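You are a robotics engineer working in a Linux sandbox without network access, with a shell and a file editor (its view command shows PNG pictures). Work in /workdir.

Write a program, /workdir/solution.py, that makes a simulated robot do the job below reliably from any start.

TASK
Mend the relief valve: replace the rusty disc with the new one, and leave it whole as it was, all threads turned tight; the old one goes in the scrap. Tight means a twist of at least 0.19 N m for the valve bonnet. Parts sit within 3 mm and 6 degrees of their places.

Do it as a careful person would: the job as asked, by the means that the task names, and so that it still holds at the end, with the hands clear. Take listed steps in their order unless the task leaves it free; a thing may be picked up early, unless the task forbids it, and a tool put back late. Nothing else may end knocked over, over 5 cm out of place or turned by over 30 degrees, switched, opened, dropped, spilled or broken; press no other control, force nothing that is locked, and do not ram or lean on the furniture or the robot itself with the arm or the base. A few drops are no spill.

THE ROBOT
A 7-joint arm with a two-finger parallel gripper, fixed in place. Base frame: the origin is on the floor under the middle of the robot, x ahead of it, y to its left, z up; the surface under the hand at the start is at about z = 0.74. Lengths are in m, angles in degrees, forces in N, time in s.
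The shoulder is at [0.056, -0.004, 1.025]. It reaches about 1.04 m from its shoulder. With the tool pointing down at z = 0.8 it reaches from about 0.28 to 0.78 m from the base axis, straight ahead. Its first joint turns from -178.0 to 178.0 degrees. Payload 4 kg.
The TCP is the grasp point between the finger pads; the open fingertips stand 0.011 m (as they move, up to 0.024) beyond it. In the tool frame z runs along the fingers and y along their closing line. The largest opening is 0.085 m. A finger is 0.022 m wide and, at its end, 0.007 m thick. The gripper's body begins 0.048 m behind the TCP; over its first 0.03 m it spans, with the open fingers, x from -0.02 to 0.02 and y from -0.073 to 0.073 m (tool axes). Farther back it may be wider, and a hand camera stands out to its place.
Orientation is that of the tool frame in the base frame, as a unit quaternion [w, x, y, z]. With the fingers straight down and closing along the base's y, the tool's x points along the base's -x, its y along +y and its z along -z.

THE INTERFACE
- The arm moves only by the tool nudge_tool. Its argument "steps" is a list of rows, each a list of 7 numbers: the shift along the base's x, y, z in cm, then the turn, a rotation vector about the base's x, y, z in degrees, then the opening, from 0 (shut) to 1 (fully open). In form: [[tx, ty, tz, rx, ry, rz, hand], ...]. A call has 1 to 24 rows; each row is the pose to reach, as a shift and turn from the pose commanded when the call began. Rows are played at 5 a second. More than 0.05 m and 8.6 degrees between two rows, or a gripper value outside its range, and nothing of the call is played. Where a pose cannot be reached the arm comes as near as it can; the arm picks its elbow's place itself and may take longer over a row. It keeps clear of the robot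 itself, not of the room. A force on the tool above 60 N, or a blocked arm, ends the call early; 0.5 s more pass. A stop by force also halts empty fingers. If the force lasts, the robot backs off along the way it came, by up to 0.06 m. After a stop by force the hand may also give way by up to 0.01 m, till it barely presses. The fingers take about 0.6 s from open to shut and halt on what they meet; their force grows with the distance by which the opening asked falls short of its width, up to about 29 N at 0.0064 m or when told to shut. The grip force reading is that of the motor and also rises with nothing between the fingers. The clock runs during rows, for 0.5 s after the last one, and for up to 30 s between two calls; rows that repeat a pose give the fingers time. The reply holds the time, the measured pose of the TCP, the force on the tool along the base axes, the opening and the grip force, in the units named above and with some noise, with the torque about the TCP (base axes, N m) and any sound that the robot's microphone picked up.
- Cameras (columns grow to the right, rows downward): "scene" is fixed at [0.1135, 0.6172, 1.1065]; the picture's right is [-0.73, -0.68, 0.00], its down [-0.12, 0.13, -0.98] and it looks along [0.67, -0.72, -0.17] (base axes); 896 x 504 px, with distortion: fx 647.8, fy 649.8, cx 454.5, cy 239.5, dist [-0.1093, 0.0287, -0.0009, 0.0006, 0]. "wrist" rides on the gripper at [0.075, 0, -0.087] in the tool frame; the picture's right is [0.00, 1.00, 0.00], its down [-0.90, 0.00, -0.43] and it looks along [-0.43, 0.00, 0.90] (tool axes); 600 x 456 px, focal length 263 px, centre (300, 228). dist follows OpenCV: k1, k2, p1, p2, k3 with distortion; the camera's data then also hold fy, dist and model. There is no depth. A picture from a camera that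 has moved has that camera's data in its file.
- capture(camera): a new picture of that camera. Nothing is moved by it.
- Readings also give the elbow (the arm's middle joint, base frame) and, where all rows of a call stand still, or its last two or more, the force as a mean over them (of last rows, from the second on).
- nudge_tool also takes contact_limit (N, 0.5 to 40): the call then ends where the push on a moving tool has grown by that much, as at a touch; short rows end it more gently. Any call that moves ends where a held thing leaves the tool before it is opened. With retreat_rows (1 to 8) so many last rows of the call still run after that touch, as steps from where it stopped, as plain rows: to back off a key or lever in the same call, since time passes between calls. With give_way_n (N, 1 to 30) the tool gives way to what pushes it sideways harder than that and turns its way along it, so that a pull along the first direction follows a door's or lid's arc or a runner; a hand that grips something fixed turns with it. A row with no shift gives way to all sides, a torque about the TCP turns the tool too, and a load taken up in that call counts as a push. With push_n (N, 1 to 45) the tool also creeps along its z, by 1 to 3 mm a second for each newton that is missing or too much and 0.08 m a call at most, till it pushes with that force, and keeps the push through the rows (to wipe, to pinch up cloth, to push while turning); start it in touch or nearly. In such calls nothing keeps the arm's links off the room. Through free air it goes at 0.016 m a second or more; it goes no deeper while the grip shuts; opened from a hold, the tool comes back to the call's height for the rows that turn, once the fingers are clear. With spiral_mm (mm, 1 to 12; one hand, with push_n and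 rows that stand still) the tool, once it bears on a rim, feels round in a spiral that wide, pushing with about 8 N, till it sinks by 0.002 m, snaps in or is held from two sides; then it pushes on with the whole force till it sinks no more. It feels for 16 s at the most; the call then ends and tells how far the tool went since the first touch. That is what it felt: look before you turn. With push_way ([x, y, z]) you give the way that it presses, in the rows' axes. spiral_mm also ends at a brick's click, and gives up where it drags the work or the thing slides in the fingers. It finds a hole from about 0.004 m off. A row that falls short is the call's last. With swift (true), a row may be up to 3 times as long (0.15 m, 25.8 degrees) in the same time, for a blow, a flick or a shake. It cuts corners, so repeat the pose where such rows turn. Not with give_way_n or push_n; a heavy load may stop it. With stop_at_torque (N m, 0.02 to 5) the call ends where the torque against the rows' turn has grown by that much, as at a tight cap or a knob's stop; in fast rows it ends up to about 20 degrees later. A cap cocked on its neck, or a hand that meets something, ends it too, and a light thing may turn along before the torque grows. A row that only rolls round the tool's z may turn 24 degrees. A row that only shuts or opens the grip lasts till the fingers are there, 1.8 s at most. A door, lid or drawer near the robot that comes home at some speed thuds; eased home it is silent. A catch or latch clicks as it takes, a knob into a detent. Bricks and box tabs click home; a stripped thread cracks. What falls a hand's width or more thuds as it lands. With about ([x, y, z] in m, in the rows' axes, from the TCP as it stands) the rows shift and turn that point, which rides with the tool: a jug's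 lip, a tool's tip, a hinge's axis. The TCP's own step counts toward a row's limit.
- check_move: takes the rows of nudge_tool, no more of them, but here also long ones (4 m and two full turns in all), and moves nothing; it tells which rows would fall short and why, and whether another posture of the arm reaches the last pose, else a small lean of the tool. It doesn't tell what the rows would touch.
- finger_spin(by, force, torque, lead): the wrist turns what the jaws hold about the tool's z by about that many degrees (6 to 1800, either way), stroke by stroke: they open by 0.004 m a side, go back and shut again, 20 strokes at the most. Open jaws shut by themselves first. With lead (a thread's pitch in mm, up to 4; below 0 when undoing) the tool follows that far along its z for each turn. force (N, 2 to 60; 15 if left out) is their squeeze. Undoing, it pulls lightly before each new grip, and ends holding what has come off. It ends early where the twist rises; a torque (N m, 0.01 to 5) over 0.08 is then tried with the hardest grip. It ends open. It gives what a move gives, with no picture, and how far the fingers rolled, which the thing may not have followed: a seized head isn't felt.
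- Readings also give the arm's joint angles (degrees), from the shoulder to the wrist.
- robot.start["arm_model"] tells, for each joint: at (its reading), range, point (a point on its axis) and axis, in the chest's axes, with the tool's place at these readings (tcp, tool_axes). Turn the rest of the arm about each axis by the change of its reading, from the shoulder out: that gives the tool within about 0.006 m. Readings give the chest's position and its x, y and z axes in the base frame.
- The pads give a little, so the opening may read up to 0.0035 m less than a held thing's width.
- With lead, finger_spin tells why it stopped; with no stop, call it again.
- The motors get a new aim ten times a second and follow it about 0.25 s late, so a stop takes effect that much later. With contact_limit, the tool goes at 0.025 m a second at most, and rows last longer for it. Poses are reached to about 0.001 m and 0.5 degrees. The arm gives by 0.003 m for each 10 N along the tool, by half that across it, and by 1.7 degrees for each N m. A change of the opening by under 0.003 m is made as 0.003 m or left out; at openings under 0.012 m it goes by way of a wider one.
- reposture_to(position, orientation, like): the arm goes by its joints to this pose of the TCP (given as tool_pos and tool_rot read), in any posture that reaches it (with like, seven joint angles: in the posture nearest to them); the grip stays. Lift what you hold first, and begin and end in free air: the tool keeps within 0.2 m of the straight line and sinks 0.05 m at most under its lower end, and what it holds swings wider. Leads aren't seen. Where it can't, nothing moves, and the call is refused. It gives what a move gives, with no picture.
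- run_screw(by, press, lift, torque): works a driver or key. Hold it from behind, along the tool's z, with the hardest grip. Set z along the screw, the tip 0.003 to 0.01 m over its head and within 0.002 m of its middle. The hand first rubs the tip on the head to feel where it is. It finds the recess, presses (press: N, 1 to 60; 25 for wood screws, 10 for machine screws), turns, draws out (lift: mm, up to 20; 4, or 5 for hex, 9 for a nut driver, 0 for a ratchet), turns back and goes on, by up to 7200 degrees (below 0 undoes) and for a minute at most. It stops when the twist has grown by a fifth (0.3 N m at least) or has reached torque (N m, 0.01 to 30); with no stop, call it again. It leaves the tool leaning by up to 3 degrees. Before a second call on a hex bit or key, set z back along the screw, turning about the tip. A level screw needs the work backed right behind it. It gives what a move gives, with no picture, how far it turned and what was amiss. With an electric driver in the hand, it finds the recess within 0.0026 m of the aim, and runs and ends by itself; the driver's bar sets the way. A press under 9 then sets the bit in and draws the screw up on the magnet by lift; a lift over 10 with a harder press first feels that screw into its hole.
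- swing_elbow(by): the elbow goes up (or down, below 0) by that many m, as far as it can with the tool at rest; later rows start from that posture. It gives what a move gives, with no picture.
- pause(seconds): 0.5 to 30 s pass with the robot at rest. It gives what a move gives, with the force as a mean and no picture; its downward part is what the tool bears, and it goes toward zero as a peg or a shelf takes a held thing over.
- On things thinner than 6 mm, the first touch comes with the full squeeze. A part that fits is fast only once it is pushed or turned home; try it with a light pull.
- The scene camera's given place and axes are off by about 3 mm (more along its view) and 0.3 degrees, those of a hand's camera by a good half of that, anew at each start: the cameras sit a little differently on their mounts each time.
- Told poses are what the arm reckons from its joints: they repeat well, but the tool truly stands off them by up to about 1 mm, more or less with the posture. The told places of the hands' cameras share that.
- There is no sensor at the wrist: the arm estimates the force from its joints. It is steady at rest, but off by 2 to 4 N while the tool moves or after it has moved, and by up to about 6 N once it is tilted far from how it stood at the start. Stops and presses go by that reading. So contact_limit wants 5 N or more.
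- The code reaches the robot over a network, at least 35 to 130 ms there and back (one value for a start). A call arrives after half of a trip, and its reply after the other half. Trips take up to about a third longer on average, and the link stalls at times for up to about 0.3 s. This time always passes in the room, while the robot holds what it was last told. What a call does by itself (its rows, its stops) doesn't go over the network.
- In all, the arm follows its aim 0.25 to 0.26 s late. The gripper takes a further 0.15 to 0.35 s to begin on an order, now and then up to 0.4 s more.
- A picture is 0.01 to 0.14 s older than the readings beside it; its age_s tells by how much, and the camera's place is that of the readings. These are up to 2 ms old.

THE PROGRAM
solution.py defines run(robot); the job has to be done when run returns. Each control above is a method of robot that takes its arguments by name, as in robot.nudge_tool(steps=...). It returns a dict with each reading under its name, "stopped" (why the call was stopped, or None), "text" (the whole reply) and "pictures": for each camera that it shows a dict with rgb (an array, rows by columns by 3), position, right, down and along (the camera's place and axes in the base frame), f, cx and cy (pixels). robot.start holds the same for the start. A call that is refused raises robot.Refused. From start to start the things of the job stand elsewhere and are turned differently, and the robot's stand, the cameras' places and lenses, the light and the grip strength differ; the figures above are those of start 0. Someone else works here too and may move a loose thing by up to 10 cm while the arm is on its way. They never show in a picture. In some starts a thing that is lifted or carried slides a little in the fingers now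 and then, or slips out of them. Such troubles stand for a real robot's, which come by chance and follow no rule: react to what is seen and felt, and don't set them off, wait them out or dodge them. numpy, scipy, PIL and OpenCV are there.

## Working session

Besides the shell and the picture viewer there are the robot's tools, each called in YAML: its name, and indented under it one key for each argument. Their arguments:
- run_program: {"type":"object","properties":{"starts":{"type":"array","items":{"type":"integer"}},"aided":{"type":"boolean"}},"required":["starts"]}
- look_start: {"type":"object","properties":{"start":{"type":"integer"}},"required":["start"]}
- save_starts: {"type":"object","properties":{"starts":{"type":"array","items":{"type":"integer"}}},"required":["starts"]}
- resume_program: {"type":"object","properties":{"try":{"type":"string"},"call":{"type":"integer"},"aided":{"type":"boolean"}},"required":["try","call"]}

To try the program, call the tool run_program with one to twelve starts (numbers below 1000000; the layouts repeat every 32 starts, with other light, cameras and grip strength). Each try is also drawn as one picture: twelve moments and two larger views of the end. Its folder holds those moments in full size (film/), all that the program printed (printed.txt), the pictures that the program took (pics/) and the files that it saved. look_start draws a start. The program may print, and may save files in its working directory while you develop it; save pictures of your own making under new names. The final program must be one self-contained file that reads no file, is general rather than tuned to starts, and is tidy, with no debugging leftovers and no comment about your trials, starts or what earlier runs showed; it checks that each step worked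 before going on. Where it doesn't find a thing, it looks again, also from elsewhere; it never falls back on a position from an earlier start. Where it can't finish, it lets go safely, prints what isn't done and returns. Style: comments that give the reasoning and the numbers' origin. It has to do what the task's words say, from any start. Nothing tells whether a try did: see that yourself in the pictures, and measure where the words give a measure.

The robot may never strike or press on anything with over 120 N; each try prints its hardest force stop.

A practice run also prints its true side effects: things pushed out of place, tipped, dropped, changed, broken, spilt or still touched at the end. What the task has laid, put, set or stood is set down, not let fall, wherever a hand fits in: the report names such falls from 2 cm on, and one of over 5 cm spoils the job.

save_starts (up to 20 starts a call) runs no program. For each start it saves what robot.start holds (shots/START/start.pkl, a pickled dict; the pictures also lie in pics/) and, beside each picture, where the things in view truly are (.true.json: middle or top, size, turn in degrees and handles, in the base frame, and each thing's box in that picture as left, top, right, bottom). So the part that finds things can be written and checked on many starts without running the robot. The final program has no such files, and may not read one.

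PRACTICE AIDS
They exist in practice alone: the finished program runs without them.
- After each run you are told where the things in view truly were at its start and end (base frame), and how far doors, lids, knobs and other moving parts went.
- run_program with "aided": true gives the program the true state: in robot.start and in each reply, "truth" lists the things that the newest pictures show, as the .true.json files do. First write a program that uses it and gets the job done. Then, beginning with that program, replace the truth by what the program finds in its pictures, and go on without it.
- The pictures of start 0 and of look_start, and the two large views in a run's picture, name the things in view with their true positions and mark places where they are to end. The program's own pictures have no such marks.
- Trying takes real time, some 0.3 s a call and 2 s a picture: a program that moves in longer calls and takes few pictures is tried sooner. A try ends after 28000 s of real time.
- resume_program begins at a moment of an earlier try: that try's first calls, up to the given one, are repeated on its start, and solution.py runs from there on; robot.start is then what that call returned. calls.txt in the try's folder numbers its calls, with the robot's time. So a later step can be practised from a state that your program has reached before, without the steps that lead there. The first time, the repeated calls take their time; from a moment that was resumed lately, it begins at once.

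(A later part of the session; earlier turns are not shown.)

```bash
cd /workdir && cat src/c_bench.py
```

```text
# --------------------------------------------------------------------------------------------
# What stands where on the table
# --------------------------------------------------------------------------------------------

class Part:
    """A loose part. All figures are in mm and measured on the parts.

    seat: height of its base over the table when it is in the valve.
    top: for a grip from above, where on the axis it is pinched, how low the fingertips may go,
        and its width there.
    side: where it is pinched when it has fallen (near its centre of mass), and its width there.
    rests: the leans at which it can lie on a table; the second is on its side.
    """

    def __init__(self, name, shape, seat, top, side, rests):
        self.name, self.shape, self.seat, self.rests = name, shape, TABLE + seat * MM, rests
        self.top, self.side = np.multiply(top, MM), np.multiply(side, MM)
        self.sweep_radius = max(shape.height - self.side[0], shape.radius)  # about its middle
        self.pose = None  # where it was last seen or put
        self.found = False  # whether it is believed to be there still
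        self.placed = False  # whether it has been set down where it is to end
        self.ghosts = []  # places where it seemed to be, but could not be gripped

    def middle(self, pose=None):
        pose = pose or self.pose
        return pose.base + self.side[0] * pose.axis

    def resting(self, point, axis, support=TABLE):
        """The pose in which it rests on the support with its middle over the point."""
        base = point - self.side[0] * axis
        return Pose(np.array([base[0], base[1], support - self.shape.lowest(axis)]), axis)

    def support(self, pose=None):
        pose = pose or self.pose
        return pose.base[2] + self.shape.lowest(pose.axis)

    def points(self, pose):
        """Points on its hull."""
        local = [ring(outer, z, 8) for _, outer, low, high in self.shape.tubes
                 for z in np.linspace(low, high, int((high - low) / 0.02) + 2)]
        local.append([[0, 0, 0], [0, 0, self.shape.height]])
        return pose.base + np.vstack(local) @ frame_of(pose.axis).T

    def posts(self, pose=None):
        """Upright cylinders (x, y, radius, top) that cover it."""
        base, axis = pose or self.pose
        return [(*(base + z * axis)[:2], outer, (base + z * axis)[2] + outer * np.hypot(*axis[:2]))
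                for _, outer, low, high in self.shape.tubes
                for z in np.linspace(low, high, int((high - low) / 0.015) + 2)]


CELL = 0.005
# The part of the table's plane that the arm can reach, and a little more.
GROUND = np.stack(np.meshgrid(np.arange(0.15, 1.15, CELL), np.arange(-0.8, 0.8, CELL), [TABLE],
                              indexing="ij"), -1)[:, :, 0]
TRAY_SIZE = np.array([0.16, 0.13])
TRAY_FLOOR, TRAY_RIM = TABLE + 0.004, TABLE + 0.030
CARD_HEIGHT = 0.27


def smooth(view):
    """1 where a view shows bare table: grey, and with no step of 2 % a pixel in brightness."""
    level = np.log(cv2.GaussianBlur(view.hsv[..., 2], (0, 0), 1.3) + 0.05)
    steep = np.hypot(*np.gradient(level)) > 0.02
    return view.colour("table") * ~steep


def marked(view, part):
    """1 where a view has a colour of the part's widest pieces and no bare table."""
    colour = np.max([view.colour(m) for m in part.shape.main_materials], 0) * (1 - smooth(view))
    size = int(view.focal * 0.014 / (view.eye[2] - TABLE)) | 1  # fills holes and plain faces
    return cv2.morphologyEx(colour, cv2.MORPH_CLOSE, np.ones((size, size)))


def votes(views, mask_of, points):
    """For a 2-D array of points: how many views show the mask there, and how many see it."""
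    yes = seen = 0
    for view in views:
        visible = view.sees(points.reshape(-1, 3)).reshape(points.shape[:2])
        yes, seen = yes + visible * view.read(mask_of(view), points), seen + visible
    return yes, seen


def at_points(table_map, points):
    """The values that a map over GROUND has below the points."""
    cells = (np.atleast_2d(points) - GROUND[0, 0])[:, :2] / CELL
    return ndimage.map_coordinates(table_map.astype(float), cells.T, order=0)


def largest(mask):
    labels, count = ndimage.label(mask)
    return labels == 1 + np.argmax(np.bincount(labels.ravel())[1:]) if count else mask


def heights_over(balls, posts):
    """For each ball and post, the ball's middle's distance beside and above the post."""
    beside = np.linalg.norm(balls[:, None, :2] - posts[:, :2], axis=2) - posts[:, 2]
    return beside, balls[:, 2:3] - posts[:, 3]


def clearance(balls, posts):
    """The least gap between balls and posts; what is clear can also be reached from above."""
    beside, above = heights_over(balls, posts)
    gap = np.where((beside > 0) & (above > 0), np.hypot(beside, above), np.maximum(beside, above))
    return float((gap - balls[:, 3:]).min())


class Bench:
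    """The valve, the tray, the parts and whatever else is in the way."""

    def __init__(self):
        disc = dict(seat=44, top=(65, 47, 6.9), side=(30, 11), rests=(0, 96.5))
        self.rusty = Part("rusty disc", RUSTY_DISC, **disc)
        self.new = Part("new disc", NEW_DISC, **disc)
        self.stack = [
            Part("spindle guide", GUIDE, 60, (21.5, 17.5, 20), (11.7, 44.6), (0, 90, 65, 142, 180)),
            Part("lower spring plate", LOWER_PLATE, 88, (5, 1.2, 32), (5.5, 32), (0, 90, 180)),
            Part("spring", SPRING, 97, (20, 6, 28.2), (18.5, 28.2), (0, 90)),
            Part("upper spring plate", UPPER_PLATE, 130, (9.2, 1.5, 32), (9.2, 32), (0, 90, 180))]
        self.bonnet = Part("bonnet", BONNET, 63, (72, 57, 43), (45, 43), (0, 94.5))
        self.parts = [self.rusty, self.new, *self.stack, self.bonnet]
        self.valve = None  # foot of the valve's axis
        self.tray = None  # middle of its floor, and its yaw
        self.fixed = []  # posts that cover the valve's body and the card

    def find_valve(self, views):
        """The bonnet is looked for over everything as blue as the valve's base plate; the
        valves printed on the card don't agree with its outline from several sides."""
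        yes, seen = votes(views, lambda view: view.colour("blue"), GROUND)
        labels, count = ndimage.label(ndimage.binary_closing(yes > 0.4 * seen, iterations=3))
        match, best = Match(BONNET, views), NOTHING
        for label in range(1, count + 1):
            cells = GROUND[labels == label]
            if len(cells) * CELL ** 2 > 0.002:  # a fifth of the plate
                guess = Pose(cells.mean(0) + (BONNET_TIGHT - TABLE) * UP, UP)
                rough = match.scan(guess, lattice((50, 50, 0), 2), 1.5)
                if rough.pose:
                    best = max(best, match.fit(rough.pose, SLIDING), key=lambda s: s.merit)
        return best.pose.base * [1, 1, 0] + TABLE * UP if best.good else None

    def find_tray(self, views):
        """Lays the tray's rectangle where it covers most red and least else. Hidden parts count
        for nothing, so the hand may cover some of it."""
        yes, seen = votes(views, lambda view: view.colour("red"), GROUND + 0.017 * UP)
        red = ((2 * yes - seen) / np.maximum(seen, 1)).astype(np.float32)
        offsets = np.stack(np.meshgrid(*[np.arange(-22, 23) * CELL] * 2, indexing="ij"), -1)
        best = (0.3 * TRAY_SIZE.prod() / CELL ** 2, None)
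        for yaw in range(0, 180, 5):
            sides = np.stack([toward(yaw)[:2], toward(yaw + 90)[:2]], 1)
            inside = (np.abs(offsets @ sides) < TRAY_SIZE / 2).all(-1).astype(np.float32)
            cover = cv2.filter2D(red, -1, inside, borderType=cv2.BORDER_CONSTANT)
            if cover.max() > best[0]:
                middle = GROUND[np.unravel_index(cover.argmax(), cover.shape)]
                best = (cover.max(), (middle + (TRAY_FLOOR - TABLE) * UP, yaw))
        return best[1]

    def map_table(self, views):
        """Notes where the table is bare, and where the valve's outlet and the card stand."""
        yes, seen = votes(views, smooth, GROUND)
        bare = largest(ndimage.binary_opening(yes > 0.45 * np.maximum(seen, 1), iterations=2))
        self.room = ndimage.distance_transform_edt(np.pad(bare, 1))[1:-1, 1:-1] * CELL
        self.fixed = [(*self.valve[:2], 0.031, TABLE + BODY.height)]
        # The outlet is where brass is seen 45 mm from the axis, 35 mm above the table.
        around = self.valve + ring(0.045, 0.035, 72)
        yes, seen = votes(views, lambda view: view.colour("brass"), around[None])
        share = ndimage.uniform_filter1d(yes[0] / np.maximum(seen[0], 1), 7, mode="wrap")
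        self.fixed.append((*(0.2 * self.valve + 0.8 * around[share.argmax()])[:2], 0.021,
                           TABLE + 0.056))
        yes, _ = votes(views, lambda view: view.colour("paper"), GROUND)
        card = largest(ndimage.binary_opening((yes > 0.5) & ~bare, iterations=2))
        if card.sum() * CELL ** 2 > 0.003:
            hull = cv2.convexHull(np.argwhere(card)[:, ::-1].astype(np.int32))
            card = (cv2.fillConvexPoly(np.zeros(card.shape, np.uint8), hull, 1) > 0) & ~bare
            # It leans away from the valve at about 60 degrees; take it as steeper still.
            away = np.linalg.norm(GROUND - self.valve, axis=2)
            top = TABLE + np.minimum(0.04 + 2.5 * (away - away[card].min()), CARD_HEIGHT)
            self.fixed += [(*GROUND[i, j, :2], 0.014, top[i, j])
                           for i, j in np.argwhere(card) if i % 4 == 0 and j % 4 == 0]
        self.table = ndimage.binary_fill_holes(ndimage.binary_closing(bare, iterations=8)) & ~card

    def close_valve(self):
        """Notes that the old parts are in the valve, under the screwed-down bonnet."""
        for part in [self.rusty, *self.stack, self.bonnet]:
            part.pose, part.found = self.seat_of(part), True
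        self.bonnet.pose = Pose(self.valve + (BONNET_TIGHT - TABLE) * UP, UP)

    def move_valve(self, point):
        """Corrects the place of the valve's axis, and of what sits on it."""
        shift = (point - self.valve) * [1, 1, 0]
        for part in self.others(self.bonnet):
            if self.in_valve(part):
                part.pose = Pose(part.pose.base + shift, UP)
        self.valve = self.valve + shift

    def seat_of(self, part):
        return Pose(self.valve + (part.seat - TABLE) * UP, UP)

    def off_axis(self, point):
        return length((point - self.valve)[:2])

    def in_valve(self, part):
        return self.off_axis(part.pose.base) < 0.012 and lean_of(part.pose.axis) < 60

    def parked(self, part):
        """Whether it stands on the table, far enough from the valve not to hinder the hand."""
        return (lean_of(part.pose.axis) < 3 and abs(part.support() - TABLE) < 1.5 * MM
                and self.off_axis(part.pose.base) > 0.09)

    def in_tray(self, point, margin=0.0):
        middle, yaw = self.tray
        inside = np.abs((point - middle) @ np.stack([toward(yaw), toward(yaw + 90)], 1))
        return (inside < TRAY_SIZE / 2 - margin).all(-1)

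    def others(self, part):
        return [p for p in self.parts if p is not part and p.found]

    def match(self, part, views):
        hiding = [(p.shape, p.pose) for p in self.others(part)] + [(BODY, Pose(self.valve, UP))]
        return Match(part.shape, views, hiding)

    def posts(self, part=None):
        """Everything but the part, as upright cylinders (x, y, radius, top)."""
        middle, yaw = self.tray
        edge = np.linspace(-0.5, 0.5, 12)
        rim = [(a, b) for s in (-0.5, 0.5) for t in edge for a, b in ((s, t), (t, s))] * TRAY_SIZE
        rim = middle + rim @ np.stack([toward(yaw), toward(yaw + 90)])
        return np.array(self.fixed + [(x, y, 0.005, TRAY_RIM) for x, y, _ in rim]
                        + [post for other in self.others(part) for post in other.posts()])

    def spots(self, part, here):
        """Bare places for a part that is now here, those with the shortest ways there and back
        to the valve first. Beyond 0.62 m the hand has to tilt, and what rolls gets out of reach.

        The hand is 0.146 wide at its knuckles and has the camera 0.1 to one side, so tall
        things need 0.13 between them and others; low ones only need room for the fingers.
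        Tighter places follow after all the roomy ones.
        """
        points, room = GROUND[::2, ::2].reshape(-1, 3), self.room[::2, ::2].ravel()
        away = np.linalg.norm(points - self.valve, axis=1)
        ease = np.minimum.reduce([room / 0.05, away / 0.14,
                                  np.linalg.norm(points - self.tray[0], axis=1) / 0.16])
        for other in self.others(part):
            need = 0.13 if max(part.shape.height, other.shape.height) > 0.05 else 0.08
            ease = np.minimum(ease, np.linalg.norm((points - other.middle())[:, :2], axis=1) / need)
        cost = (away + 1.5 * np.linalg.norm((points - here)[:, :2], axis=1)
                + 2 * np.maximum(np.linalg.norm((points - SHOULDER)[:, :2], axis=1) - 0.62, 0)
                + 6 * np.maximum(1 - ease, 0))
        usable = (ease > 0.7) & (away < 0.5)
        return points[usable][np.argsort(cost[usable])]

    def avoid(self, point):
        """Notes that something unknown lies at a place."""
        self.room = np.minimum(self.room, np.linalg.norm((GROUND - point)[..., :2], axis=2) - 0.03)

    def proves(self, part, sighting):
        """Steel is in places as grey as the table. Where the table was bare nothing else has
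        edges, so a fainter outline will do for it there."""
        return sighting.good or (part.shape.main_materials == {"steel"} and sighting.passes(0.25)
                                 and abs(part.support(sighting.pose) - TABLE) < 2 * MM
                                 and at_points(self.room, sighting.pose.base)[0] > 2 * CELL)

    def review(self, fallen, views):
        """What falls may knock other parts over, so those that aren't seen any more are lost."""
        for part in filter(self.parked, self.others(fallen)):
            seen = self.match(part, views).scan(part.pose, lattice((3, 3, 0), 1))
            part.found = self.proves(part, seen) or seen.count < 60

    def candidates(self, part, views):
        """Yields sightings of a part that are worth a close look, the likeliest first."""
        match = self.match(part, views)

        def best_of(sightings, count):
            sightings = sorted(sightings, key=lambda s: -s.merit)
            return islice((s for s in sightings if self.possible(part, s)), count)

        def resting_at(leans, area, least):
            rough = [s for lean in leans for s in self.sweep(part, views, lean, area)]
            found = [self.refine(match, s.pose) for s in best_of(rough, 6)]
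            return best_of([s for s in found if s.passes(least) and match.solid(s.pose)], 2)

        if part.pose is None:
            yield from resting_at(part.rests[:1], self.table, 0.33)
            return
        yield from (s for s in best_of([self.on_stem(part, match)], 1)
                    if s.good and match.solid(s.pose))
        # From afar a small part's outline is faint, so whatever of its colour has turned up on
        # the bare table is looked at, beginning near its last place.
        labels, count = ndimage.label(self.fresh(part, views))
        blobs = sorted((labels == k + 1 for k in range(count)),
                       key=lambda blob: length(GROUND[blob].mean(0) - part.middle()))
        for blob in blobs[:4]:
            area = ndimage.binary_dilation(blob, iterations=3)
            yield from best_of([s for lean in part.rests
                                for s in self.sweep(part, views, lean, area)], 1)
        # Then the slow searches: standing, lying, and propped against something nearby.
        yield from resting_at(part.rests[:1], self.table, 0.33)
        yield from resting_at(part.rests[1:], self.table, 0.25)
        near = np.linalg.norm((GROUND - part.middle())[..., :2], axis=2) < 0.12
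        yield from resting_at(np.arange(20, 165, np.degrees(0.012 / part.sweep_radius)),
                              self.table & near, 0.33)

    def fresh(self, part, views):
        """Where the table was bare, and now has something on it that no other part explains."""
        hulls = [other.points(other.pose) for other in self.others(part)]
        hulls += [self.valve + np.vstack([ring(0.06, z, 12) for z in (0, BODY.height)])]
        middle, yaw = self.tray
        hulls += [middle + np.array([x * toward(yaw) + y * toward(yaw + 90) + z * UP for x, y, z in
                                     product(*np.outer(TRAY_SIZE, [-0.5, 0.5]), (0, 0.026))])]
        yes = seen = 0
        for view in views:
            known = np.zeros(view.size[::-1], np.float32)
            for hull in hulls:
                corners = np.clip(view.pixels(hull), -1000, 1000).astype(np.int32)
                cv2.fillConvexPoly(known, cv2.convexHull(corners), 1.0)
            free = 1 - cv2.dilate(known, np.ones((11, 11)))
            yes = yes + votes([view], lambda _: free * marked(view, part), GROUND + 0.01 * UP)[0]
            seen = seen + votes([view], lambda _: free, GROUND + 0.01 * UP)[0]
        fresh = (yes > 0.7 * np.maximum(seen, 1)) & (self.room > 2 * CELL)
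        return ndimage.binary_opening(fresh, np.ones((2, 2)))

    def sweep(self, part, views, lean, area):
        """Rough sightings at one lean, wherever in the area the views show the part's colour."""
        shape = part.shape
        height = shape.tubes[shape.widest, 2:].mean()
        lift = height * np.cos(np.radians(lean)) - shape.lowest(toward(0, lean))
        yes, seen = votes(views, lambda view: marked(view, part), GROUND + lift * UP)
        seeds = ndimage.binary_opening(yes > 0.7 * np.maximum(seen, 1), np.ones((2, 2)))
        seeds = GROUND[ndimage.binary_dilation(seeds) & area] + lift * UP
        # An outline hardly changes over 40 mm, so one per tile is shifted over all its seeds.
        tiles, match = np.floor(seeds[:, :2] / 0.04), Match(shape, views)
        quarters = np.array([[-1, -1, 0], [-1, 1, 0], [1, -1, 0], [1, 1, 0]]) * CELL / 4
        for tile in np.unique(tiles, axis=0):
            places = seeds[(tiles == tile).all(1)]
            middle = places.mean(0)
            shifts = (places[:, None] - middle + quarters).reshape(-1, 3)
            yield max((match.scan(Pose(middle - height * axis, axis), shifts, 1.2)
                       for axis in self.ways(part, lean, 0.01)), key=lambda s: s.merit)

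    @staticmethod
    def ways(part, lean, step):
        """Directions for the axis at that lean, so close that no end moves by over step."""
        count = int(2 * np.pi * part.sweep_radius * np.sin(np.radians(lean)) / step) + 1
        return [toward(360 * k / count, lean) for k in range(count)]

    @staticmethod
    def refine(match, pose):
        """Frees a resting pose: the part may lie on the base plate or lean against something."""
        near = match.scan(pose._replace(base=pose.base + 5 * MM * UP), lattice((7, 7, 6), 1.5))
        return match.fit(match.fit(near.pose, FREE).pose, FREE)

    def on_stem(self, part, match):
        """The best sighting of the part on the valve: seated, caught higher up, or askew."""
        seat = self.seat_of(part).base
        rough = [match.scan(Pose(seat + rise * UP, UP), lattice((2, 2, 2), 1))
                 for rise in np.arange(0, 0.09, 0.005)]
        # A disc that tips over in the valve comes to rest on the neck at about 50 degrees.
        for lean in range(8, 52, 7):
            rise = 0.7 * part.shape.radius * np.sin(np.radians(lean))
            rough += [match.scan(Pose(seat + rise * UP, axis), lattice((6, 6, 6), 2), 1.2)
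                      for axis in self.ways(part, lean, 0.005)]
        rough = sorted(rough, key=lambda s: -s.merit)[:3]
        return max((match.fit(match.fit(s.pose, FREE).pose, FREE) for s in rough),
                   key=lambda s: s.merit)

    def possible(self, part, sighting):
        """Rules out sightings of something that is known to be there."""
        if sighting.pose is None:
            return False
        middle = part.middle(sighting.pose)
        loose = [other for other in self.others(part) if not self.in_valve(other)]
        taken = [other.middle() for other in loose] + part.ghosts
        return not (self.off_axis(middle) < 0.025 and middle[2] < TABLE + 0.045
                    or not at_points(self.table, middle)[0]
                    or any(other.shape.contains(other.pose, middle) for other in loose)
                    or any(length(middle - place) < 0.012 for place in taken))

    def identify(self, part, views, guess):
        """How a part lies, from close views of the place where it was sighted."""
        match = self.match(part, views)
        rough = [match.scan(part.resting(part.middle(guess), axis, TABLE + 4 * MM),
                            lattice((14, 14, 4), 2), 1.5)
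                 for lean in part.rests for axis in self.ways(part, lean, 0.004)]
        rough = sorted((s for s in rough if s.pose), key=lambda s: -s.merit)
        found = [self.refine(match, pose) for pose in [guess] + [s.pose for s in rough[:6]]]
        if self.off_axis(guess.base) < 0.03:
            found.append(self.on_stem(part, match))
        best = max((s for s in found if self.possible(part, s) and match.solid(s.pose)),
                   key=lambda s: s.merit, default=NOTHING)
        if not self.proves(part, best):
            return None
        pose = best.pose
        # The ring on the spare part's pad is as big as a spring plate, but dull all over.
        dull, seen = votes(views, lambda view: view.colour("dull"), part.shape.surface(pose)[0][None])
        if dull.sum() > 0.92 * seen.sum():
            return None
        # The spring's ends are alike, and it is easier to stand up with its top towards the robot.
        if part.shape is SPRING and pose.axis @ toward(heading_of(pose.base) + 180, 10) < 0:
            pose = Pose(pose.base + SPRING.height * pose.axis, -pose.axis)
        # Two views give a lean to some degrees and a height to about 1 mm. What comes that close
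        # to a known way of resting is taken to rest so, which is more exact.
        lean = min(part.rests, key=lambda rest: abs(rest - lean_of(pose.axis)))
        if abs(lean - lean_of(pose.axis)) > 6:
            return pose if best.good else None
        support = part.support(pose)
        support = min((TABLE, part.seat), key=lambda level: abs(level - support))
        if abs(support - part.support(pose)) > 2 * MM:
            support = part.support(pose)
        resting = match.fit(part.resting(part.middle(pose), toward(azimuth_of(pose.axis), lean),
                                         support), SLIDING)
        return resting.pose if self.proves(part, resting) else pose if best.good else None
```

```bash
cd /workdir && sed -n 1,420p src/d_job.py
```

```text
# --------------------------------------------------------------------------------------------
# The job
# --------------------------------------------------------------------------------------------

class Grip(namedtuple("Grip", "yaw tilt pinch height width spare")):
    """The point at that height on the part's axis comes to lie at pinch in the tool frame.
    width is the part's there, and the fingers come open by spare more."""

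    def hand(self, pose):
        hand = Hand(pose.base + self.height * pose.axis, self.yaw, self.tilt)
        return hand.shifted(-hand.axes @ self.pinch)

    def reaches(self, points):
        """Whether the arm can hold the part upright at each of the points with this grip."""
        return all(self._replace(yaw=heading_of(point)).hand(Pose(point, UP)).reachable()
                   for point in points)


SPARES = (0.022, 0.012)  # the wider opening forgives more, the narrower one needs less room
TURNS = (0, 45, -45, 90, -90, 135, -135)  # ways to face, counted from the most usual one
TWIST = 0.3  # N m; the task's 0.19 and a margin, and less than the fingers slip at

# A part in the hand: its pose in the tool frame and the grip that it was taken with.
Hold = namedtuple("Hold", "part pose grip")


def pinch_point(width, limits):
    """The point farthest inside the pads that keeps their corners off what is below.

    limits are pairs of a tilt of the hand and the room below the pinched point at that tilt.
    Gives the point in the tool frame and its distance from the pads' edges, or None.
    """
    aside = np.arange(-8.5, 8.6, 0.5) * MM
    depth = np.full(len(aside), 18 * MM)  # the middle of the pads
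    for tilt, room in limits:
        sin, cos = np.sin(np.radians(tilt)), np.cos(np.radians(tilt))
        depth = np.minimum(depth, (room - PAD * abs(sin) - aside * sin) / cos)
    inside = np.minimum(PAD - np.abs(aside), depth)
    best = np.argmax(inside - 0.3 * np.abs(aside))
    if inside[best] < 2.2 * MM:
        best = np.argmax(inside)
    if inside[best] < 2.2 * MM:
        return None
    return np.array([aside[best], 0, fingertip(width) - depth[best]]), inside[best]


class Job:
    def __init__(self, robot):
        self.arm, self.bench = Arm(robot), Bench()
        self.white = self.mount = None  # the table's colour and the camera's seat
        self.hold = None
        self.doubt = 0.0  # how much lower than believed the held part may hang
        self.misses = []  # place and yaw of the grips in which the fingers met something else
        self.pushed = []  # place and direction of the pushes given to parts
        self.tight = False

    # ---- looking ----

    def look(self):
        return View(*self.arm.shoot(), self.white, self.mount)

    def survey(self):
        """Looks the table over from above the card's height and finds valve, tray and disc."""
        arm, bench, shots = self.arm, self.bench, []
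        arm.go(arm.aim.raised(max(1.12 - arm.tcp[2], 0)))
        for x, sides in ((0.53, (-0.15, 0.25)), (0.45, (0.45, -0.4)), (0.6, (-0.05, 0.12))):
            # Tilted by 30 degrees the camera sees the far half of the table, by 5 the near one.
            for y, tilt in zip(np.repeat(sides, 2), (5, 30, 30, 5)):
                hand = Hand(np.array([x, y, 1.12]), 0.5 * heading_of(np.array([x, y, 0])), tilt)
                if shots:
                    arm.go(hand)
                else:
                    arm.reposture(hand)
                shots.append(arm.shoot())
            self.white = table_colour([shot[0]["rgb"] for shot in shots])
            views = [View(*shot, self.white, NOMINAL_MOUNT) for shot in shots]
            self.mount = calibrate(views)
            bench.valve, bench.tray = bench.find_valve(views), bench.find_tray(views)
            if bench.valve is not None and bench.tray is not None:
                break
        else:
            raise GiveUp("the valve or the scrap tray was not found")
        bench.map_table(views)
        bench.close_valve()
        self.search(bench.new, views)

    def look_at(self, point, distance, aside):
        """Two views of a point from that far along the fingers, from its left and right."""
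        views, posts = [], self.bench.posts()
        for side in (aside, -aside):
            for tilt in range(0 if distance < 0.2 else 15, 60, 5):
                hand = Hand(point, heading_of(point), tilt)
                hand = hand.shifted(hand.axes @ [0, side, -distance])
                hand = hand.raised(max(self.lift_needed(hand, posts, 0), 0))
                if hand.reachable():
                    self.travel(hand)
                    views.append(self.look())
                    break
        return views

    def search(self, part, views=None):
        """Finds a part and how it lies: first around its last place, then all over the table."""
        bench = self.bench
        part.placed = False
        self.rise_clear()
        self.arm.open(FULL_OPENING)  # the fingers hide least so
        last = bench.valve if part.pose is None else part.middle() * [1, 1, 0] + TABLE * UP
        places = [(last, 0.27), (last, 0.17), (bench.valve, 0.22)]
        places += [(np.array([x, y, TABLE]), 0.27) for x, y in (
            (0.55, 0.05), (0.75, 0.3), (0.45, 0.45), (0.45, -0.35), (0.75, -0.2), (0.8, 0.05))]
        # Twice round, since it may still have been rolling, or a ghost was the real thing.
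        for _ in range(2):
            for place, distance in places:
                views = views or self.look_at(place, distance, 0.07)
                for sighting in bench.candidates(part, views):
                    close = self.look_at(part.middle(sighting.pose), 0.11, 0.05)
                    pose = bench.identify(part, close, sighting.pose)
                    if pose:
                        part.pose, part.found = pose, True
                        return bench.review(part, views)
                    part.ghosts.append(part.middle(sighting.pose))
                views = None
            part.ghosts = []
        raise GiveUp(f"the {part.name} was not found")

    def sight(self, part, reach):
        """The best sighting of the part on its support, up to reach mm from where it should be.

        A flat part passes for itself when it lies upside down, but then its other side agrees
        at least one and a half times as well, and nothing is sighted.
        """
        match, pose = self.bench.match(part, [self.look()]), part.pose
        poses = [pose]
        if 180 in part.rests and abs(pose.axis[2]) > 0.99:
            poses.append(part.resting(part.middle(), -pose.axis, part.support()))
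        seen = [match.fit(match.scan(p, lattice((reach, reach, 0), 0.6)).pose, SLIDING)
                for p in poses]
        return seen[0] if seen[0].merit >= seen[-1].merit else NOTHING

    def locate(self, part, reach):
        """Corrects the part's place from one view, or has it searched for."""
        sighting = self.sight(part, reach)
        if not self.bench.proves(part, sighting):
            self.note_miss(part, self.arm.aim.yaw)
            raise Upset(f"the {part.name} is not where it was")
        part.pose = sighting.pose

    def sits_at(self, part, height):
        """Whether a picture shows the part on the valve's axis, at most 2.4 mm above a height.
        A picture is good to about 1 mm for this, and what has caught sits 4.5 mm high or more."""
        bench = self.bench
        match = bench.match(part, [self.look()])
        rough = match.scan(Pose(bench.valve + (height - TABLE) * UP, UP), lattice((0, 0, 7), 0.5))
        seen = match.fit(rough.pose, RISING)
        return (seen.good and seen.pose.base[2] < height + 2.4 * MM
                and bench.off_axis(seen.pose.base) < 2 * MM)

    # ---- moving about ----

    def held_pose(self, hand=None):
        tcp, axes = (hand.tcp, hand.axes) if hand else (self.arm.tcp, self.arm.tool)
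        return Pose(tcp + axes @ self.hold.pose.base, axes @ self.hold.pose.axis)

    def lift_needed(self, hand, posts, floor):
        """How much higher the hand has to be to pass 20 mm beside or 10 mm above the posts,
        and floor above the table, with what it holds."""
        balls = hand.balls(self.arm.width)
        if self.hold:
            points = self.hold.part.points(self.held_pose(hand)) - self.doubt * UP
            balls = np.vstack([balls, np.column_stack([points, np.zeros(len(points))])])
        beside, above = heights_over(balls, posts)
        short = np.where(beside < balls[:, 3:] + 0.02, balls[:, 3:] + 0.01 - above, -1.0)
        return max(short.max(), (TABLE + floor + balls[:, 3] - balls[:, 2]).max())

    def route(self, goal):
        """The poses in which the hand passes over everything on its way to above the goal.

        The empty hand stays above the tallest loose part, wherever that may have been moved.
        A part is carried low, so that it wouldn't fall far, but with 25 mm more over loose
        things in case it slides down in the fingers.
        """
        start = self.arm.aim
        posts = self.bench.posts(self.hold and self.hold.part)
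        posts[np.linalg.norm(posts[:, :2] - self.bench.valve[:2], axis=1) > 0.01, 3] += 0.025
        way = length((goal.tcp - start.tcp)[:2])
        turn = np.hypot(goal.yaw - start.yaw, goal.tilt - start.tilt)
        step = 0.015 if self.hold else 0.03
        count = int(max(way / step, turn / 6)) + 1
        path = [start.between(goal, k / count) for k in range(count + 1)]
        floor = 0.045 if self.hold else 0.135
        need = np.array([hand.tcp[2] + self.lift_needed(hand, posts, floor) for hand in path])
        need[[0, -1]] = np.maximum(need[[0, -1]], [start.tcp[2], goal.tcp[2]])
        # One hump without dips, and with slopes that one row can climb.
        need = np.minimum(np.maximum.accumulate(need), np.maximum.accumulate(need[::-1])[::-1])
        apart = np.abs(np.subtract.outer(np.arange(count + 1), np.arange(count + 1)))
        need = (need - step * apart).max(1)
        return [hand.raised(z - hand.tcp[2]) for hand, z in zip(path, need)]

    def travel(self, goal):
        """Goes up, along the route and down, with a halt at each corner so that none is cut."""
        arm, path, step = self.arm, self.route(goal), 0.015 if self.hold else 0.03
        if path[0].tcp[2] > arm.aim.tcp[2] + MM:
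            arm.go(path[0], step)
        arm.follow(path[1:])
        if path[-1].tcp[2] > goal.tcp[2] + MM:
            arm.go(goal, step)

    def rise_clear(self):
        self.arm.go(self.route(self.arm.aim)[0])

    def can_visit(self, hand):
        """Whether the arm can get to a pose and from there up to the height it travels at."""
        path = self.route(hand.raised(0.04))
        return self.arm.can(path[::len(path) // 20 + 1]
                            + [path[-1], hand, hand.raised(max(0.92 - hand.tcp[2], 0.04))])

    def unwind(self):
        """Gets the arm out of an awkward posture, well above everything."""
        tcp = np.array([*self.arm.tcp[:2], max(self.arm.tcp[2], 1.0)])
        hands = [Hand(tcp, heading_of(tcp), tilt) for tilt in range(15, 76, 10)]
        self.arm.reposture(next((hand for hand in hands if hand.reachable()), hands[-1]))

    # ---- choosing grips ----
    # Grips are offered with a bonus. It is counted in m, like the room around the hand.

    def top_grips(self, part, ends):
        """Grips from above, for a part that stands or is in the valve. The less tilt the better,
        as long as the arm also reaches the poses in ends with it."""
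        (height, floor, width), (base, axis) = part.top, part.pose
        yaws = heading_of(base) + np.arange(-120, 121, 15)
        if lean_of(axis) > 3:
            yaws = [near_heading(azimuth_of(axis) + turn, base) for turn in (0, 180)]
        elif self.bench.in_valve(part):
            yaws = [heading_of(base)]
        for tilt in range(0, 45, 5):
            pinch = pinch_point(width, [(tilt, height - floor)])
            for yaw, spare in product(yaws if pinch else [], SPARES):
                grip = Grip(yaw, tilt, pinch[0], height, width, spare)
                yield 0.008 * grip.reaches(ends) - tilt * 0.1 * MM, grip

    @staticmethod
    def side_grips(part, pose, lean):
        """Grips with which a fallen part can be turned to a lean.

        The fingers close across the part's axis, so tilting the hand turns it. The hand can't
        lie flat on the table, so a quarter turn is shared between picking and putting.
        """
        (height, width), now = part.side, lean_of(pose.axis)
        after = part.resting(pose.base, toward(0, lean))
        rooms = [part.middle(p)[2] - part.support(p) - 1.2 * MM for p in (pose, after)]
        ways = [(azimuth_of(pose.axis), 1), (azimuth_of(pose.axis) + 180, -1)]
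        if now > 177:
            ways = product(range(0, 360, 30), (1, -1))
        own = np.array(part.posts(pose))
        for (yaw, sign), tilt in product(ways, range(-60, 61, 3)):
            end = tilt + sign * (now - lean)
            pinch = abs(end) < 65 and pinch_point(width, zip((tilt, end), rooms))
            for spare in SPARES if pinch else []:
                grip = Grip(near_heading(yaw, pose.base), tilt, pinch[0], height, width, spare)
                put = grip._replace(tilt=end).hand(after)
                if (put.headroom(width + spare)[1] > TABLE + 3 * MM
                        and clearance(grip.hand(pose).balls(width)[12:], own) > 0):
                    yield 0.5 * min(pinch[1], 0.006) - abs(tilt + end) * 0.02 * MM, grip

    @staticmethod
    def end_grips(part):
        """A short part that has rolled up against something can still be taken by its ends."""
        (base, axis), width = part.pose, part.shape.height
        if width < 0.05 and abs(lean_of(axis) - 90) < 5:
            room = base[2] - part.support() - 1.2 * MM
            for turn, tilt in product((90, -90), range(-30, 46, 15)):
                pinch = pinch_point(width, [(tilt, room), (0, room)])
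                yaw = near_heading(azimuth_of(axis) + turn, base)
                yield -abs(tilt) * 0.04 * MM, Grip(yaw, tilt, pinch[0], width / 2, width, 0.016)

    @staticmethod
    def better_leans(part, pose):
        """The leans worth turning a part to, best first: upright, then on its side."""
        return [lean for lean in part.rests[:2] if lean == 0 or lean < lean_of(pose.axis) - 20]

    def turning_grips(self, part, pose):
        """Grips that bring a fallen part nearer to upright."""
        for lean in self.better_leans(part, pose):
            for bonus, grip in self.side_grips(part, pose, lean):
                yield bonus + (0.010 if lean == 0 else 0.007), grip

    def misses_at(self, point):
        return [yaw for place, yaw in self.misses if length(place - point) < 0.01]

    def ranked(self, part, pose, offers):
        """(score, gap around the hand, grip) for the offered grips within reach, best first."""
        posts, ranked = self.bench.posts(part), []
        missed = self.misses_at(part.middle(pose))
        for bonus, grip in offers:
            hand, opening = grip.hand(pose), grip.width + grip.spare
            if not (hand.reachable() and hand.raised(max(0.91 - hand.tcp[2], 0.02)).reachable()):
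                continue
            gap = 0.025 if self.bench.in_valve(part) else min(
                clearance(hand.balls(opening), posts),
                hand.headroom(opening)[1] - part.support(pose))
            # The first 8 mm of room count most, and a bonus is of no use without any.
            score = (min(gap, 0.008) + 0.2 * min(gap, 0.025) + 0.2 * grip.spare
                     + (bonus if gap > 3 * MM else min(bonus, 0))
                     - abs(grip.yaw - heading_of(hand.tcp)) * 0.02 * MM
                     - 0.012 * sum(abs(wrap(2 * (grip.yaw - yaw))) < 70 for yaw in missed))
            ranked.append((score, gap, grip))
        return sorted(ranked, key=lambda entry: -entry[0])

    def choose(self, part, offers):
        """The best of the offered grips that the arm can carry out from where it is."""
        self.arm.raise_elbow()
        refused = []
        ranked = self.ranked(part, part.pose, offers)
        # Where fingers have missed twice, or there is no room for them, the part is shifted.
        if not self.bench.in_valve(part):
            misses = len(self.misses_at(part.middle()))
            ranked = [entry for entry in ranked if entry[1] > -4 * MM and misses % 3 < 2]
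        for _, _, grip in ranked:
            if all(abs(grip.yaw - g.yaw) > 20 or abs(grip.tilt - g.tilt) > 4 for g in refused):
                if self.can_visit(grip.hand(part.pose)):
                    return grip
                refused.append(grip)
        if self.bench.in_valve(part):
            raise OutOfReach(f"the {part.name} is out of reach")
        self.rake(part)
        raise Upset(f"the {part.name} can't be gripped where it lies")

    def pushes(self, part):
        """(point, direction) for pushing a part, best first: on to free table, towards the
        robot, and not as tried before. A long part is pushed across one end, which turns it."""
        bench, (base, axis) = self.bench, part.pose
        long = part.shape.height > 0.05
        points = [base + z * axis for z in (0.006, part.shape.height - 0.012)]
        posts, options = bench.posts(part), []
        for point, turn in product(points if long else [part.middle()], range(0, 360, 30)):
            way = toward(heading_of(point) + 180 + turn)
            path = (point + np.outer([0.02, 0.035, 0.05], way)) * [1, 1, 0] + TABLE * UP
            free = np.minimum(at_points(bench.room, path), heights_over(path, posts)[0].min(1))
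            tried = sum(length(p - point) < 0.02 and w @ way > 0.6 for p, w in self.pushed)
            score = (np.clip(free, 0, 0.03).mean() + 0.01 * np.cos(np.radians(turn))
                     - 0.015 * long * abs(way @ axis) - 0.03 * tried)
            options.append((score, point, way))
        return [option[1:] for option in sorted(options, key=lambda option: -option[0])]

    def rake(self, part):
        """Shifts a part by 50 mm with the shut fingers."""
        arm, others, own = self.arm, self.bench.posts(part), np.array(part.posts())
        part.found = False
        for (point, way), behind, tilt in product(self.pushes(part), np.arange(0.02, 0.055, 0.01),
                                                  range(0, 60, 5)):
            hand = Hand(np.zeros(3), heading_of(point), tilt)
            corner = hand.axes @ [-PAD * (tilt > 0), 0, fingertip(0)]
            start = point - behind * way
            start[2] = max(part.support() + 2 * MM, point[2] - 0.025)
            hand = hand.shifted(start - corner)
            stroke = (behind + 0.05) * way
            poses = [hand.shifted(share * stroke) for share in (0, 0.5, 1)]
            if (all(pose.reachable() for pose in poses) and clearance(hand.balls(0), own) > 2 * MM
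                    and all(clearance(pose.balls(0), others) > 2 * MM for pose in poses)
                    and self.can_visit(hand)):
                self.pushed.append((point, way))
                self.misses = [m for m in self.misses if length(m[0] - part.middle()) > 0.01]
                arm.open(0)
                self.travel(hand.raised(0.07))
                if not arm.feel(-0.07 * UP, 0.005):
                    arm.go(arm.aim.raised(MM))
                arm.feel(stroke, 0.005)
                return arm.go(arm.aim.shifted(-0.005 * way))
        part.ghosts.append(part.middle())
        raise OutOfReach(f"the {part.name} is out of reach")

    # ---- picking and putting ----

    def note_miss(self, part, yaw):
        """What can neither be gripped nor shifted may well be something else."""
        self.misses.append((part.middle(), yaw))
        if len(self.misses_at(part.middle())) % 3 == 0:
            part.ghosts.append(part.middle())
        part.found = False

    def approach(self, part, grip):
        """Brings the open fingers around a part, looking on the way and when they are there."""
        arm = self.arm
        opening = grip.width + grip.spare
        arm.open(opening)
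        hand = grip.hand(part.pose)
        top = part.points(part.pose)[:, 2].max()
        rise = max(top + 0.015 - hand.headroom(opening)[0], 0.035)
        self.travel(hand.raised(rise))
        self.locate(part, 12)
        arm.go(grip.hand(part.pose).raised(rise))
        # Stopping 3 mm early keeps the fingertips off the table until the last look is done.
        # If they land on something low, like the base plate, a shallower grip may still do.
        landed = not arm.feel(-(rise - 3 * MM) * UP, 0.005)
        if landed:
            arm.go(arm.aim.raised(MM))
            pinched = part.pose.base + grip.height * part.pose.axis
            if (pinched - arm.tcp) @ arm.tool[:, 2] > fingertip(grip.width) - 2 * MM:
                self.note_miss(part, grip.yaw)
                raise Upset("the fingers met something on their way down")
        self.locate(part, 8)
        shift = grip.hand(part.pose).tcp - arm.aim.tcp
        if abs(shift @ arm.tool[:, 1]) > grip.spare / 2:
            raise Upset(f"the {part.name} is no longer between the fingers")
        arm.feel(shift * [1, 1, not landed], 0.0015)

    def pick(self, part, grip):
        """Takes a part and notes how it sits in the hand while it still rests on its support."""
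        arm = self.arm
        self.approach(part, grip)
        part.placed = False
        if not arm.grip(grip.width):
            self.note_miss(part, grip.yaw)
            raise Upset(f"the fingers did not close on the {part.name}")
        # The pads centre the part and square it up.
        (base, axis), across = part.pose, arm.tool[:, 1]
        pinched = base + grip.height * axis
        pinched = pinched - ((pinched - arm.tcp) @ across) * across
```

```bash
cd /workdir && sed -n 420,804p src/d_job.py
```

```text
        pinched = pinched - ((pinched - arm.tcp) @ across) * across
        if abs(axis @ across) < 0.7:
            axis = unit(axis - (axis @ across) * across)
        part.pose = Pose(pinched - grip.height * axis, axis)
        sighting = self.sight(part, 3)
        base, axis = sighting.pose if sighting.good else part.pose
        self.hold = Hold(part, Pose((base - arm.tcp) @ arm.tool, axis @ arm.tool), grip)
        self.doubt, part.ghosts = 0.0, []
        arm.go(arm.aim.raised(0.01), 0.003)

    def check_hold(self):
        """Looks at the part in the hand. False if it has slid; the hold is then brought up to
        date."""
        arm, (part, _, grip) = self.arm, self.hold
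        view = self.look()
        if not arm.gripping:
            raise Upset(f"the {part.name} has left the hand")
        match, expected = self.bench.match(part, [view]), self.held_pose()
        same = match.fit(expected, SLIDING)
        # A stem's sides still agree when it has slid along them, so lower poses are compared.
        lower = match.scan(expected, lattice((0.5, 0.5, 13), 0.5) - 17 * MM * UP)
        if (same.good and length(same.pose.base - expected.base) < 1.2 * MM
                and lower.merit < 1.3 * same.merit):
            self.doubt = 0.0
            return True
        # The pads leave it free to slide between them and to swing about the closing line.
        pinch, rough = arm.tcp + arm.tool @ grip.pinch, []
        shifts = lattice((8, 0, 6), 1) @ arm.tool.T
        slides = np.arange(0, 0.6 * part.shape.height, 0.012)
        for swing, slide in product(range(-60, 61, 3), slides):
            turn = Rotation.from_rotvec(swing * arm.tool[:, 1], degrees=True)
            base = pinch + turn.apply(expected.base - pinch - slide * UP)
            rough.append(match.scan(Pose(base, turn.apply(expected.axis)), shifts, 1.2))
        best = max((match.fit(s.pose, (3, 0.3, 3, 0.1, 4, 0.1), arm.tool)
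                    for s in sorted(rough, key=lambda s: -s.merit)[:5]), key=lambda s: s.merit)
        if best.good:
            pose = Pose((best.pose.base - arm.tcp) @ arm.tool, best.pose.axis @ arm.tool)
            self.hold = self.hold._replace(pose=pose)
        # What can't be made out may have slid to its very end.
        self.doubt = 0.0 if best.good else part.shape.height / 2
        return False

    def hand_for(self, point, lean=0.0, turn=0.0, support=TABLE):
        """The pose of the hand that rests the held part at a lean, with its middle over point.
        turn is the hand's yaw from pointing away from the robot."""
        part, (base, axis), _ = self.hold
        # The tilt that stands it up; no tilt does that to a part that is held by its ends.
        upright = np.degrees(np.arctan2(axis[0], -axis[2])) if abs(axis[1]) < 0.7 else 90.0
        tilt = min((wrap(upright - lean), wrap(upright + lean)), key=abs)
        hand = Hand(np.zeros(3), heading_of(point) + turn, tilt)
        rest = part.resting(point, hand.axes @ axis, support)
        return hand.shifted(rest.base - hand.axes @ base)

    def lift_clear(self):
        """Draws the held part straight up until it is clear of all that is below it."""
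        arm, posts = self.arm, self.bench.posts(self.hold.part)
        for _ in range(3):
            arm.go(arm.aim.raised(max(self.lift_needed(arm.aim, posts, 0.03), 0)), 0.012)
            if self.check_hold():
                return

    def let_go(self):
        part, _, grip = self.hold
        part.pose, self.hold = self.held_pose(), None
        self.arm.open(grip.width + grip.spare)
        return part

    def set_down(self, hand, support):
        """Lowers the held part from above the pose hand until it bears, lets go, and looks
        whether it stays as it was put."""
        arm = self.arm
        early = not arm.feel((hand.tcp[2] + 5 * MM - arm.tcp[2]) * UP, 0.005)
        if early and arm.tcp[2] > hand.tcp[2] + 8 * MM and self.check_hold():
            self.bench.avoid(self.hold.part.middle(self.held_pose()))
            raise Upset("something is in the way")
        if not early and arm.feel(-0.03 * UP, 0.0015) and arm.feel(-0.07 * UP, 0.003):
            raise Upset("the part met nothing where it should bear")
        part = self.let_go()
        part.pose = part.resting(part.middle(), part.pose.axis, support)
        if lean_of(part.pose.axis) < 10:
            part.pose = part.resting(part.middle(), UP, support)
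            self.locate(part, 6)
        else:
            part.found = False  # it may roll or tip, so it gets a proper look
        return part

    def plan_set_aside(self):
        """Where and how to put the held part down: upright if the grip allows, else so that
        the next grip can turn it further."""
        part, _, grip = self.hold
        now = self.held_pose()
        as_it_is = min(part.rests, key=lambda rest: abs(rest - lean_of(now.axis)))
        posts, spots = self.bench.posts(part), self.bench.spots(part, part.middle(now))
        opening = grip.width + grip.spare

        def suits(hand, lean):
            if not (hand.reachable() and hand.raised(max(0.92 - hand.tcp[2], 0.05)).reachable()
                    and clearance(hand.balls(opening), posts) > 0.015):
                return False
            pose = self.held_pose(hand)
            onward = self.ranked(part, pose, self.turning_grips(part, pose) if lean else [])
            return (not lean or any(gap > 0.006 and abs(g.yaw - heading_of(pose.base)) < 100
                                    for _, gap, g in onward)) and self.can_visit(hand)

        for lean in self.better_leans(part, now) + [as_it_is]:
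            corner, rest = self.hand_for(now.base, lean).headroom(grip.width)
            if lean == as_it_is or (corner > TABLE - MM and rest > TABLE + MM):
                for spot, turn in product(spots[::7 if lean else 1], TURNS):
                    if suits(self.hand_for(spot, lean, turn), lean):
                        return self.hand_for(spot, lean, turn)
        raise GiveUp(f"there is no place to put the {part.name} down")

    def set_aside(self):
        """Puts the held part on a free spot of the table."""
        for _ in range(3):
            self.lift_clear()
            hand = self.plan_set_aside()
            self.travel(hand.raised(0.04 + self.doubt))
            if self.check_hold() or self.doubt:
                break
        self.set_down(hand, TABLE)

    def scrap(self):
        """Stands the held part in the middle of the tray, which may have been moved."""
        bench = self.bench
        self.lift_clear()
        # The first look is from high enough to pass over the rim, wherever that is now.
        for rise in (0.07, 0.04):
            for _ in range(4):
                hand = self.hand_for(bench.tray[0], support=TRAY_FLOOR)
                if not hand.raised(rise + self.doubt).reachable():
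                    raise Upset("the tray can't be reached with this grip")
                self.travel(hand.raised(rise + self.doubt))
                aimed_at, bench.tray = bench.tray[0], self.refind_tray()
                if bench.in_tray(aimed_at, 0.045):
                    break
        if not self.check_hold():
            raise Upset("the rusty disc has slid in the fingers")
        part = self.set_down(hand, TRAY_FLOOR)
        part.placed = bool(bench.in_tray(part.middle(), 0.02))

    def refind_tray(self):
        bench = self.bench
        tray = (bench.find_tray([self.look()])
                or bench.find_tray(self.look_at(bench.tray[0], 0.27, 0.07)))
        if not tray:
            raise GiveUp("the scrap tray is gone")
        return tray

    def insert(self):
        """Lowers the held part onto its seat in the valve."""
        arm, bench, part = self.arm, self.bench, self.hold.part
        seat = bench.seat_of(part).base

        def still_in_place():
            if not self.check_hold():
                raise Upset(f"the {part.name} has slid in the fingers")

        if not bench.in_valve(part):
            seated = self.hand_for(seat, support=part.seat)
            above = seated.raised(self.lift_needed(seated, bench.posts(part), 0))
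            # A part that hangs lower than it did would strike the valve, so there is a look
            # just beside it, and the last stretch is felt along.
            side = (part.shape.radius + 0.04) * unit((arm.tcp - above.tcp) * [1, 1, 0])
            self.travel(above.shifted(side))
            still_in_place()
            if not arm.feel(-side, 0.005):
                arm.go(above.shifted(side), 0.01)
                raise Upset(f"the {part.name} touched the valve from the side")
        still_in_place()
        # Where it catches on an edge, try around: first by a little more than a plate's play.
        for offset in [np.zeros(3), *ring(0.7 * MM, 0, 4), *ring(1.5 * MM, 0, 8)]:
            arm.centre(self.hold.pose.base, seat + offset)
            arm.feel((seat[2] - 3 * MM - self.held_pose().base[2]) * UP, 0.0015)
            if self.held_pose().base[2] < seat[2] + 2.4 * MM:
                break
            if not offset.any():
                still_in_place()
            arm.go(arm.aim.raised(3 * MM))
        else:
            # The part below may have been knocked askew, so that one is looked at again.
            for below in [p for p in bench.others(part) if bench.in_valve(p)][-1:]:
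                below.found = False
            raise Upset(f"the {part.name} does not go in")
        self.let_go()
        part.pose = bench.seat_of(part)
        part.found = part.placed = self.sits_at(part, part.seat)

    def transfer(self, part, goal):
        """Takes a part one step towards the "table", the "tray" or the "valve"."""
        bench = self.bench
        upright = lean_of(part.pose.axis) < 3
        if not (upright or bench.in_valve(part)):
            offers = [*self.turning_grips(part, part.pose), *self.end_grips(part),
                      *self.side_grips(part, part.pose, lean_of(part.pose.axis))]
            self.pick(part, self.choose(part, offers))
            return self.set_aside()
        # A disc has to be held above the valve's neck, and the others above the disc's stem.
        ends = [bench.valve + (0.11 if part in (bench.rusty, bench.new) else 0.17) * UP]
        ends += [bench.tray[0] + 0.07 * UP] if goal == "tray" else []
        grip = self.choose(part, self.top_grips(part, ends))
        self.pick(part, grip)
        if goal == "table" or not (upright and grip.reaches(ends)):
            self.set_aside()
        elif goal == "tray":
            self.scrap()
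        else:
            self.insert()

    def next_transfer(self):
        """The part to move next and where to, going by how things are now. None at the end."""
        bench = self.bench
        order = [bench.new, *bench.stack, bench.bonnet]
        on_valve = [part for part in bench.parts if bench.in_valve(part)]
        for part in bench.parts:
            if not (part.placed or part in on_valve or bench.parked(part)):
                return part, "table"
        if on_valve != order[:len(on_valve)] or not all(p.placed for p in on_valve[:-1]):
            return on_valve[-1], "tray" if on_valve[-1] is bench.rusty else "table"
        if not bench.rusty.placed:
            return bench.rusty, "tray"
        return next(((part, "valve") for part in order if not part.placed), None)

    def swap_discs(self):
        """Takes the valve apart and builds it up again, which is twelve transfers at best."""
        for _ in range(60):
            self.catch_up()
            transfer = self.next_transfer()
            if transfer is None:
                return
            self.transfer(*transfer)
        raise GiveUp("the parts don't stay where they are put")

    # ---- the thread ----

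    def straddle_bonnet(self):
        """Puts the open hand upright around the bonnet on the valve."""
        bonnet = self.bench.bonnet
        grip = self.choose(bonnet, self.top_grips(bonnet, [bonnet.pose.base + 0.07 * UP]))
        self.approach(bonnet, grip)
        self.arm.go(grip._replace(tilt=0).hand(bonnet.pose), 0.01)
        return grip

    def release_bonnet(self, grip):
        self.arm.open(grip.width + grip.spare)
        self.arm.roll(grip.yaw - self.arm.aim.yaw)
        self.arm.raise_elbow()

    def stroke(self, grip, by, **options):
        """Turns the bonnet with a new grip, following its thread. Gives the angle turned."""
        arm = self.arm
        arm.open(grip.width + 0.016)
        arm.roll(grip.yaw - by / 2 - arm.aim.yaw)
        arm.centre(np.zeros(3), self.bench.valve)
        if not arm.grip(grip.width):
            raise Upset("the fingers did not close on the bonnet")
        start = arm.aim.yaw
        arm.roll(by, PITCH * by / 360, **options)
        return arm.aim.yaw - start

    def unscrew(self):
        """Turns the bonnet off its thread and leaves it sitting loose."""
        bench = self.bench
        grip = self.straddle_bonnet()
        # This close look, in the posture that the arm works in, gives the valve's axis best.
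        bench.move_valve(bench.bonnet.pose.base)
        # Four strokes make the thread's three turns and 20 degrees more.
        for k in range(10):
            self.stroke(grip, 275 if k < 4 else 120)
            if k >= 3 and self.comes_up():
                bench.bonnet.pose, bench.bonnet.placed = bench.seat_of(bench.bonnet), False
                return self.release_bonnet(grip)
        raise GiveUp("the bonnet does not come off")

    def comes_up(self):
        """A light pull of about 15 N: a free bonnet follows the hand, and one that is still in
        its thread lets it rise by less than 1 mm."""
        arm = self.arm
        start, height = arm.aim, arm.tcp[2]
        try:
            arm.go(start.raised(7 * MM), 0.002)
        except Upset:  # it has slid out of the fingers, so it was free
            return True
        free = arm.tcp[2] - height > 3 * MM
        arm.go(start, 0.002)
        return free

    def screw_on(self):
        """Turns the bonnet down its thread, and notes whether it came tight."""
        arm, bench = self.arm, self.bench
        grip = self.straddle_bonnet()
        # Quick strokes up to 80 degrees before the thread's end. The torque reading wanders by
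        # 0.2 N m, so it takes three strokes in a row without headway to mean anything.
        turned, stalls = 0.0, 0
        while turned < 970 and stalls < 3:
            step = -self.stroke(grip, -min(275, 1000 - turned), stop_at_torque=TWIST)
            turned, stalls = turned + step, stalls + 1 if step < 30 else 0
        # The rest is done by feel, and has to be felt twice. Should weak fingers slip before
        # they reach the twist, a lower one that still is over the task's is asked for.
        felt = 0
        for twist in [TWIST] * 5 + [0.24] * 3:
            felt = felt + 1 if arm.spin(180, twist, PITCH) else 0
            if felt == 2:
                break
        self.release_bonnet(grip)
        # A crossed thread is hard to turn too, but leaves the bonnet high.
        self.tight = felt == 2 and self.sits_at(bench.bonnet, BONNET_TIGHT)

    # ---- the whole ----

    def catch_up(self):
        """Empties the hand and finds all the parts that are lost."""
        if self.hold:
            self.set_aside()
        while lost := [part for part in self.bench.parts if not part.found]:
            self.search(lost[0])

    def recover(self, upset):
        """After an upset: keeps what is still held, else frees the hand and lets things settle."""
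        arm = self.arm
        if self.hold and not arm.gripping:
            self.hold.part.pose, self.hold.part.found, self.hold = self.held_pose(), False, None
        if not self.hold:
            arm.open(arm.width + 0.012)
            arm.wait(2.0)
        if isinstance(upset, OutOfReach):
            self.unwind()

    def persist(self, step, tries):
        """Does a step, and after an upset goes on with it from how things are then."""
        for _ in range(tries):
            try:
                if self.bench.valve is not None and self.bench.bonnet.pose:
                    self.catch_up()
                return step()
            except (Upset, self.arm.robot.Refused) as upset:
                reason = upset
                with suppress(Upset):
                    self.recover(upset)
        raise GiveUp(reason)

    def mend(self):
        self.persist(self.survey, 3)
        # If the bonnet runs wrong, it is undone and set on afresh.
        for _ in range(3):
            self.persist(self.unscrew, 3)
            self.persist(self.swap_discs, 40)
            self.persist(self.screw_on, 3)
            if self.tight:
                return
        raise GiveUp("the bonnet did not come tight")

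    def undone(self):
        bench = self.bench
        todo = [f"fit the {part.name}" for part in bench.parts[1:] if not part.placed]
        return (["scrap the rusty disc"] * (not bench.rusty.placed) + todo
                + ["tighten the bonnet"] * (not self.tight))

    def withdraw(self):
        """Sets down whatever is held and takes the hand up, clear of everything."""
        arm = self.arm
        try:
            if self.hold and arm.gripping:
                self.set_aside()
        except (Upset, GiveUp):
            if self.hold and arm.gripping:
                arm.feel(-0.25 * UP, 0.003)
        if arm.gripping:
            arm.open(arm.width + 0.016)
        above = arm.aim.raised(max(0.97 - arm.tcp[2], 0))
        hands = [above._replace(tilt=tilt) for tilt in (above.tilt, 10, 25, 40)]
        arm.go(next((hand for hand in hands if arm.can([hand])), above), 0.02)


def run(robot):
    job = Job(robot)
    try:
        job.mend()
        print("The valve has its new disc and is tight; the rusty disc is in the scrap.")
    except Exception as reason:  # whatever it was, the hand still has to let go safely
        print(f"Stopped: {reason}. Not done: {'; '.join(job.undone())}.")
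    try:
        job.withdraw()
    except (Upset, robot.Refused) as reason:
        print(f"The hand could not be taken clear: {reason}.")
```

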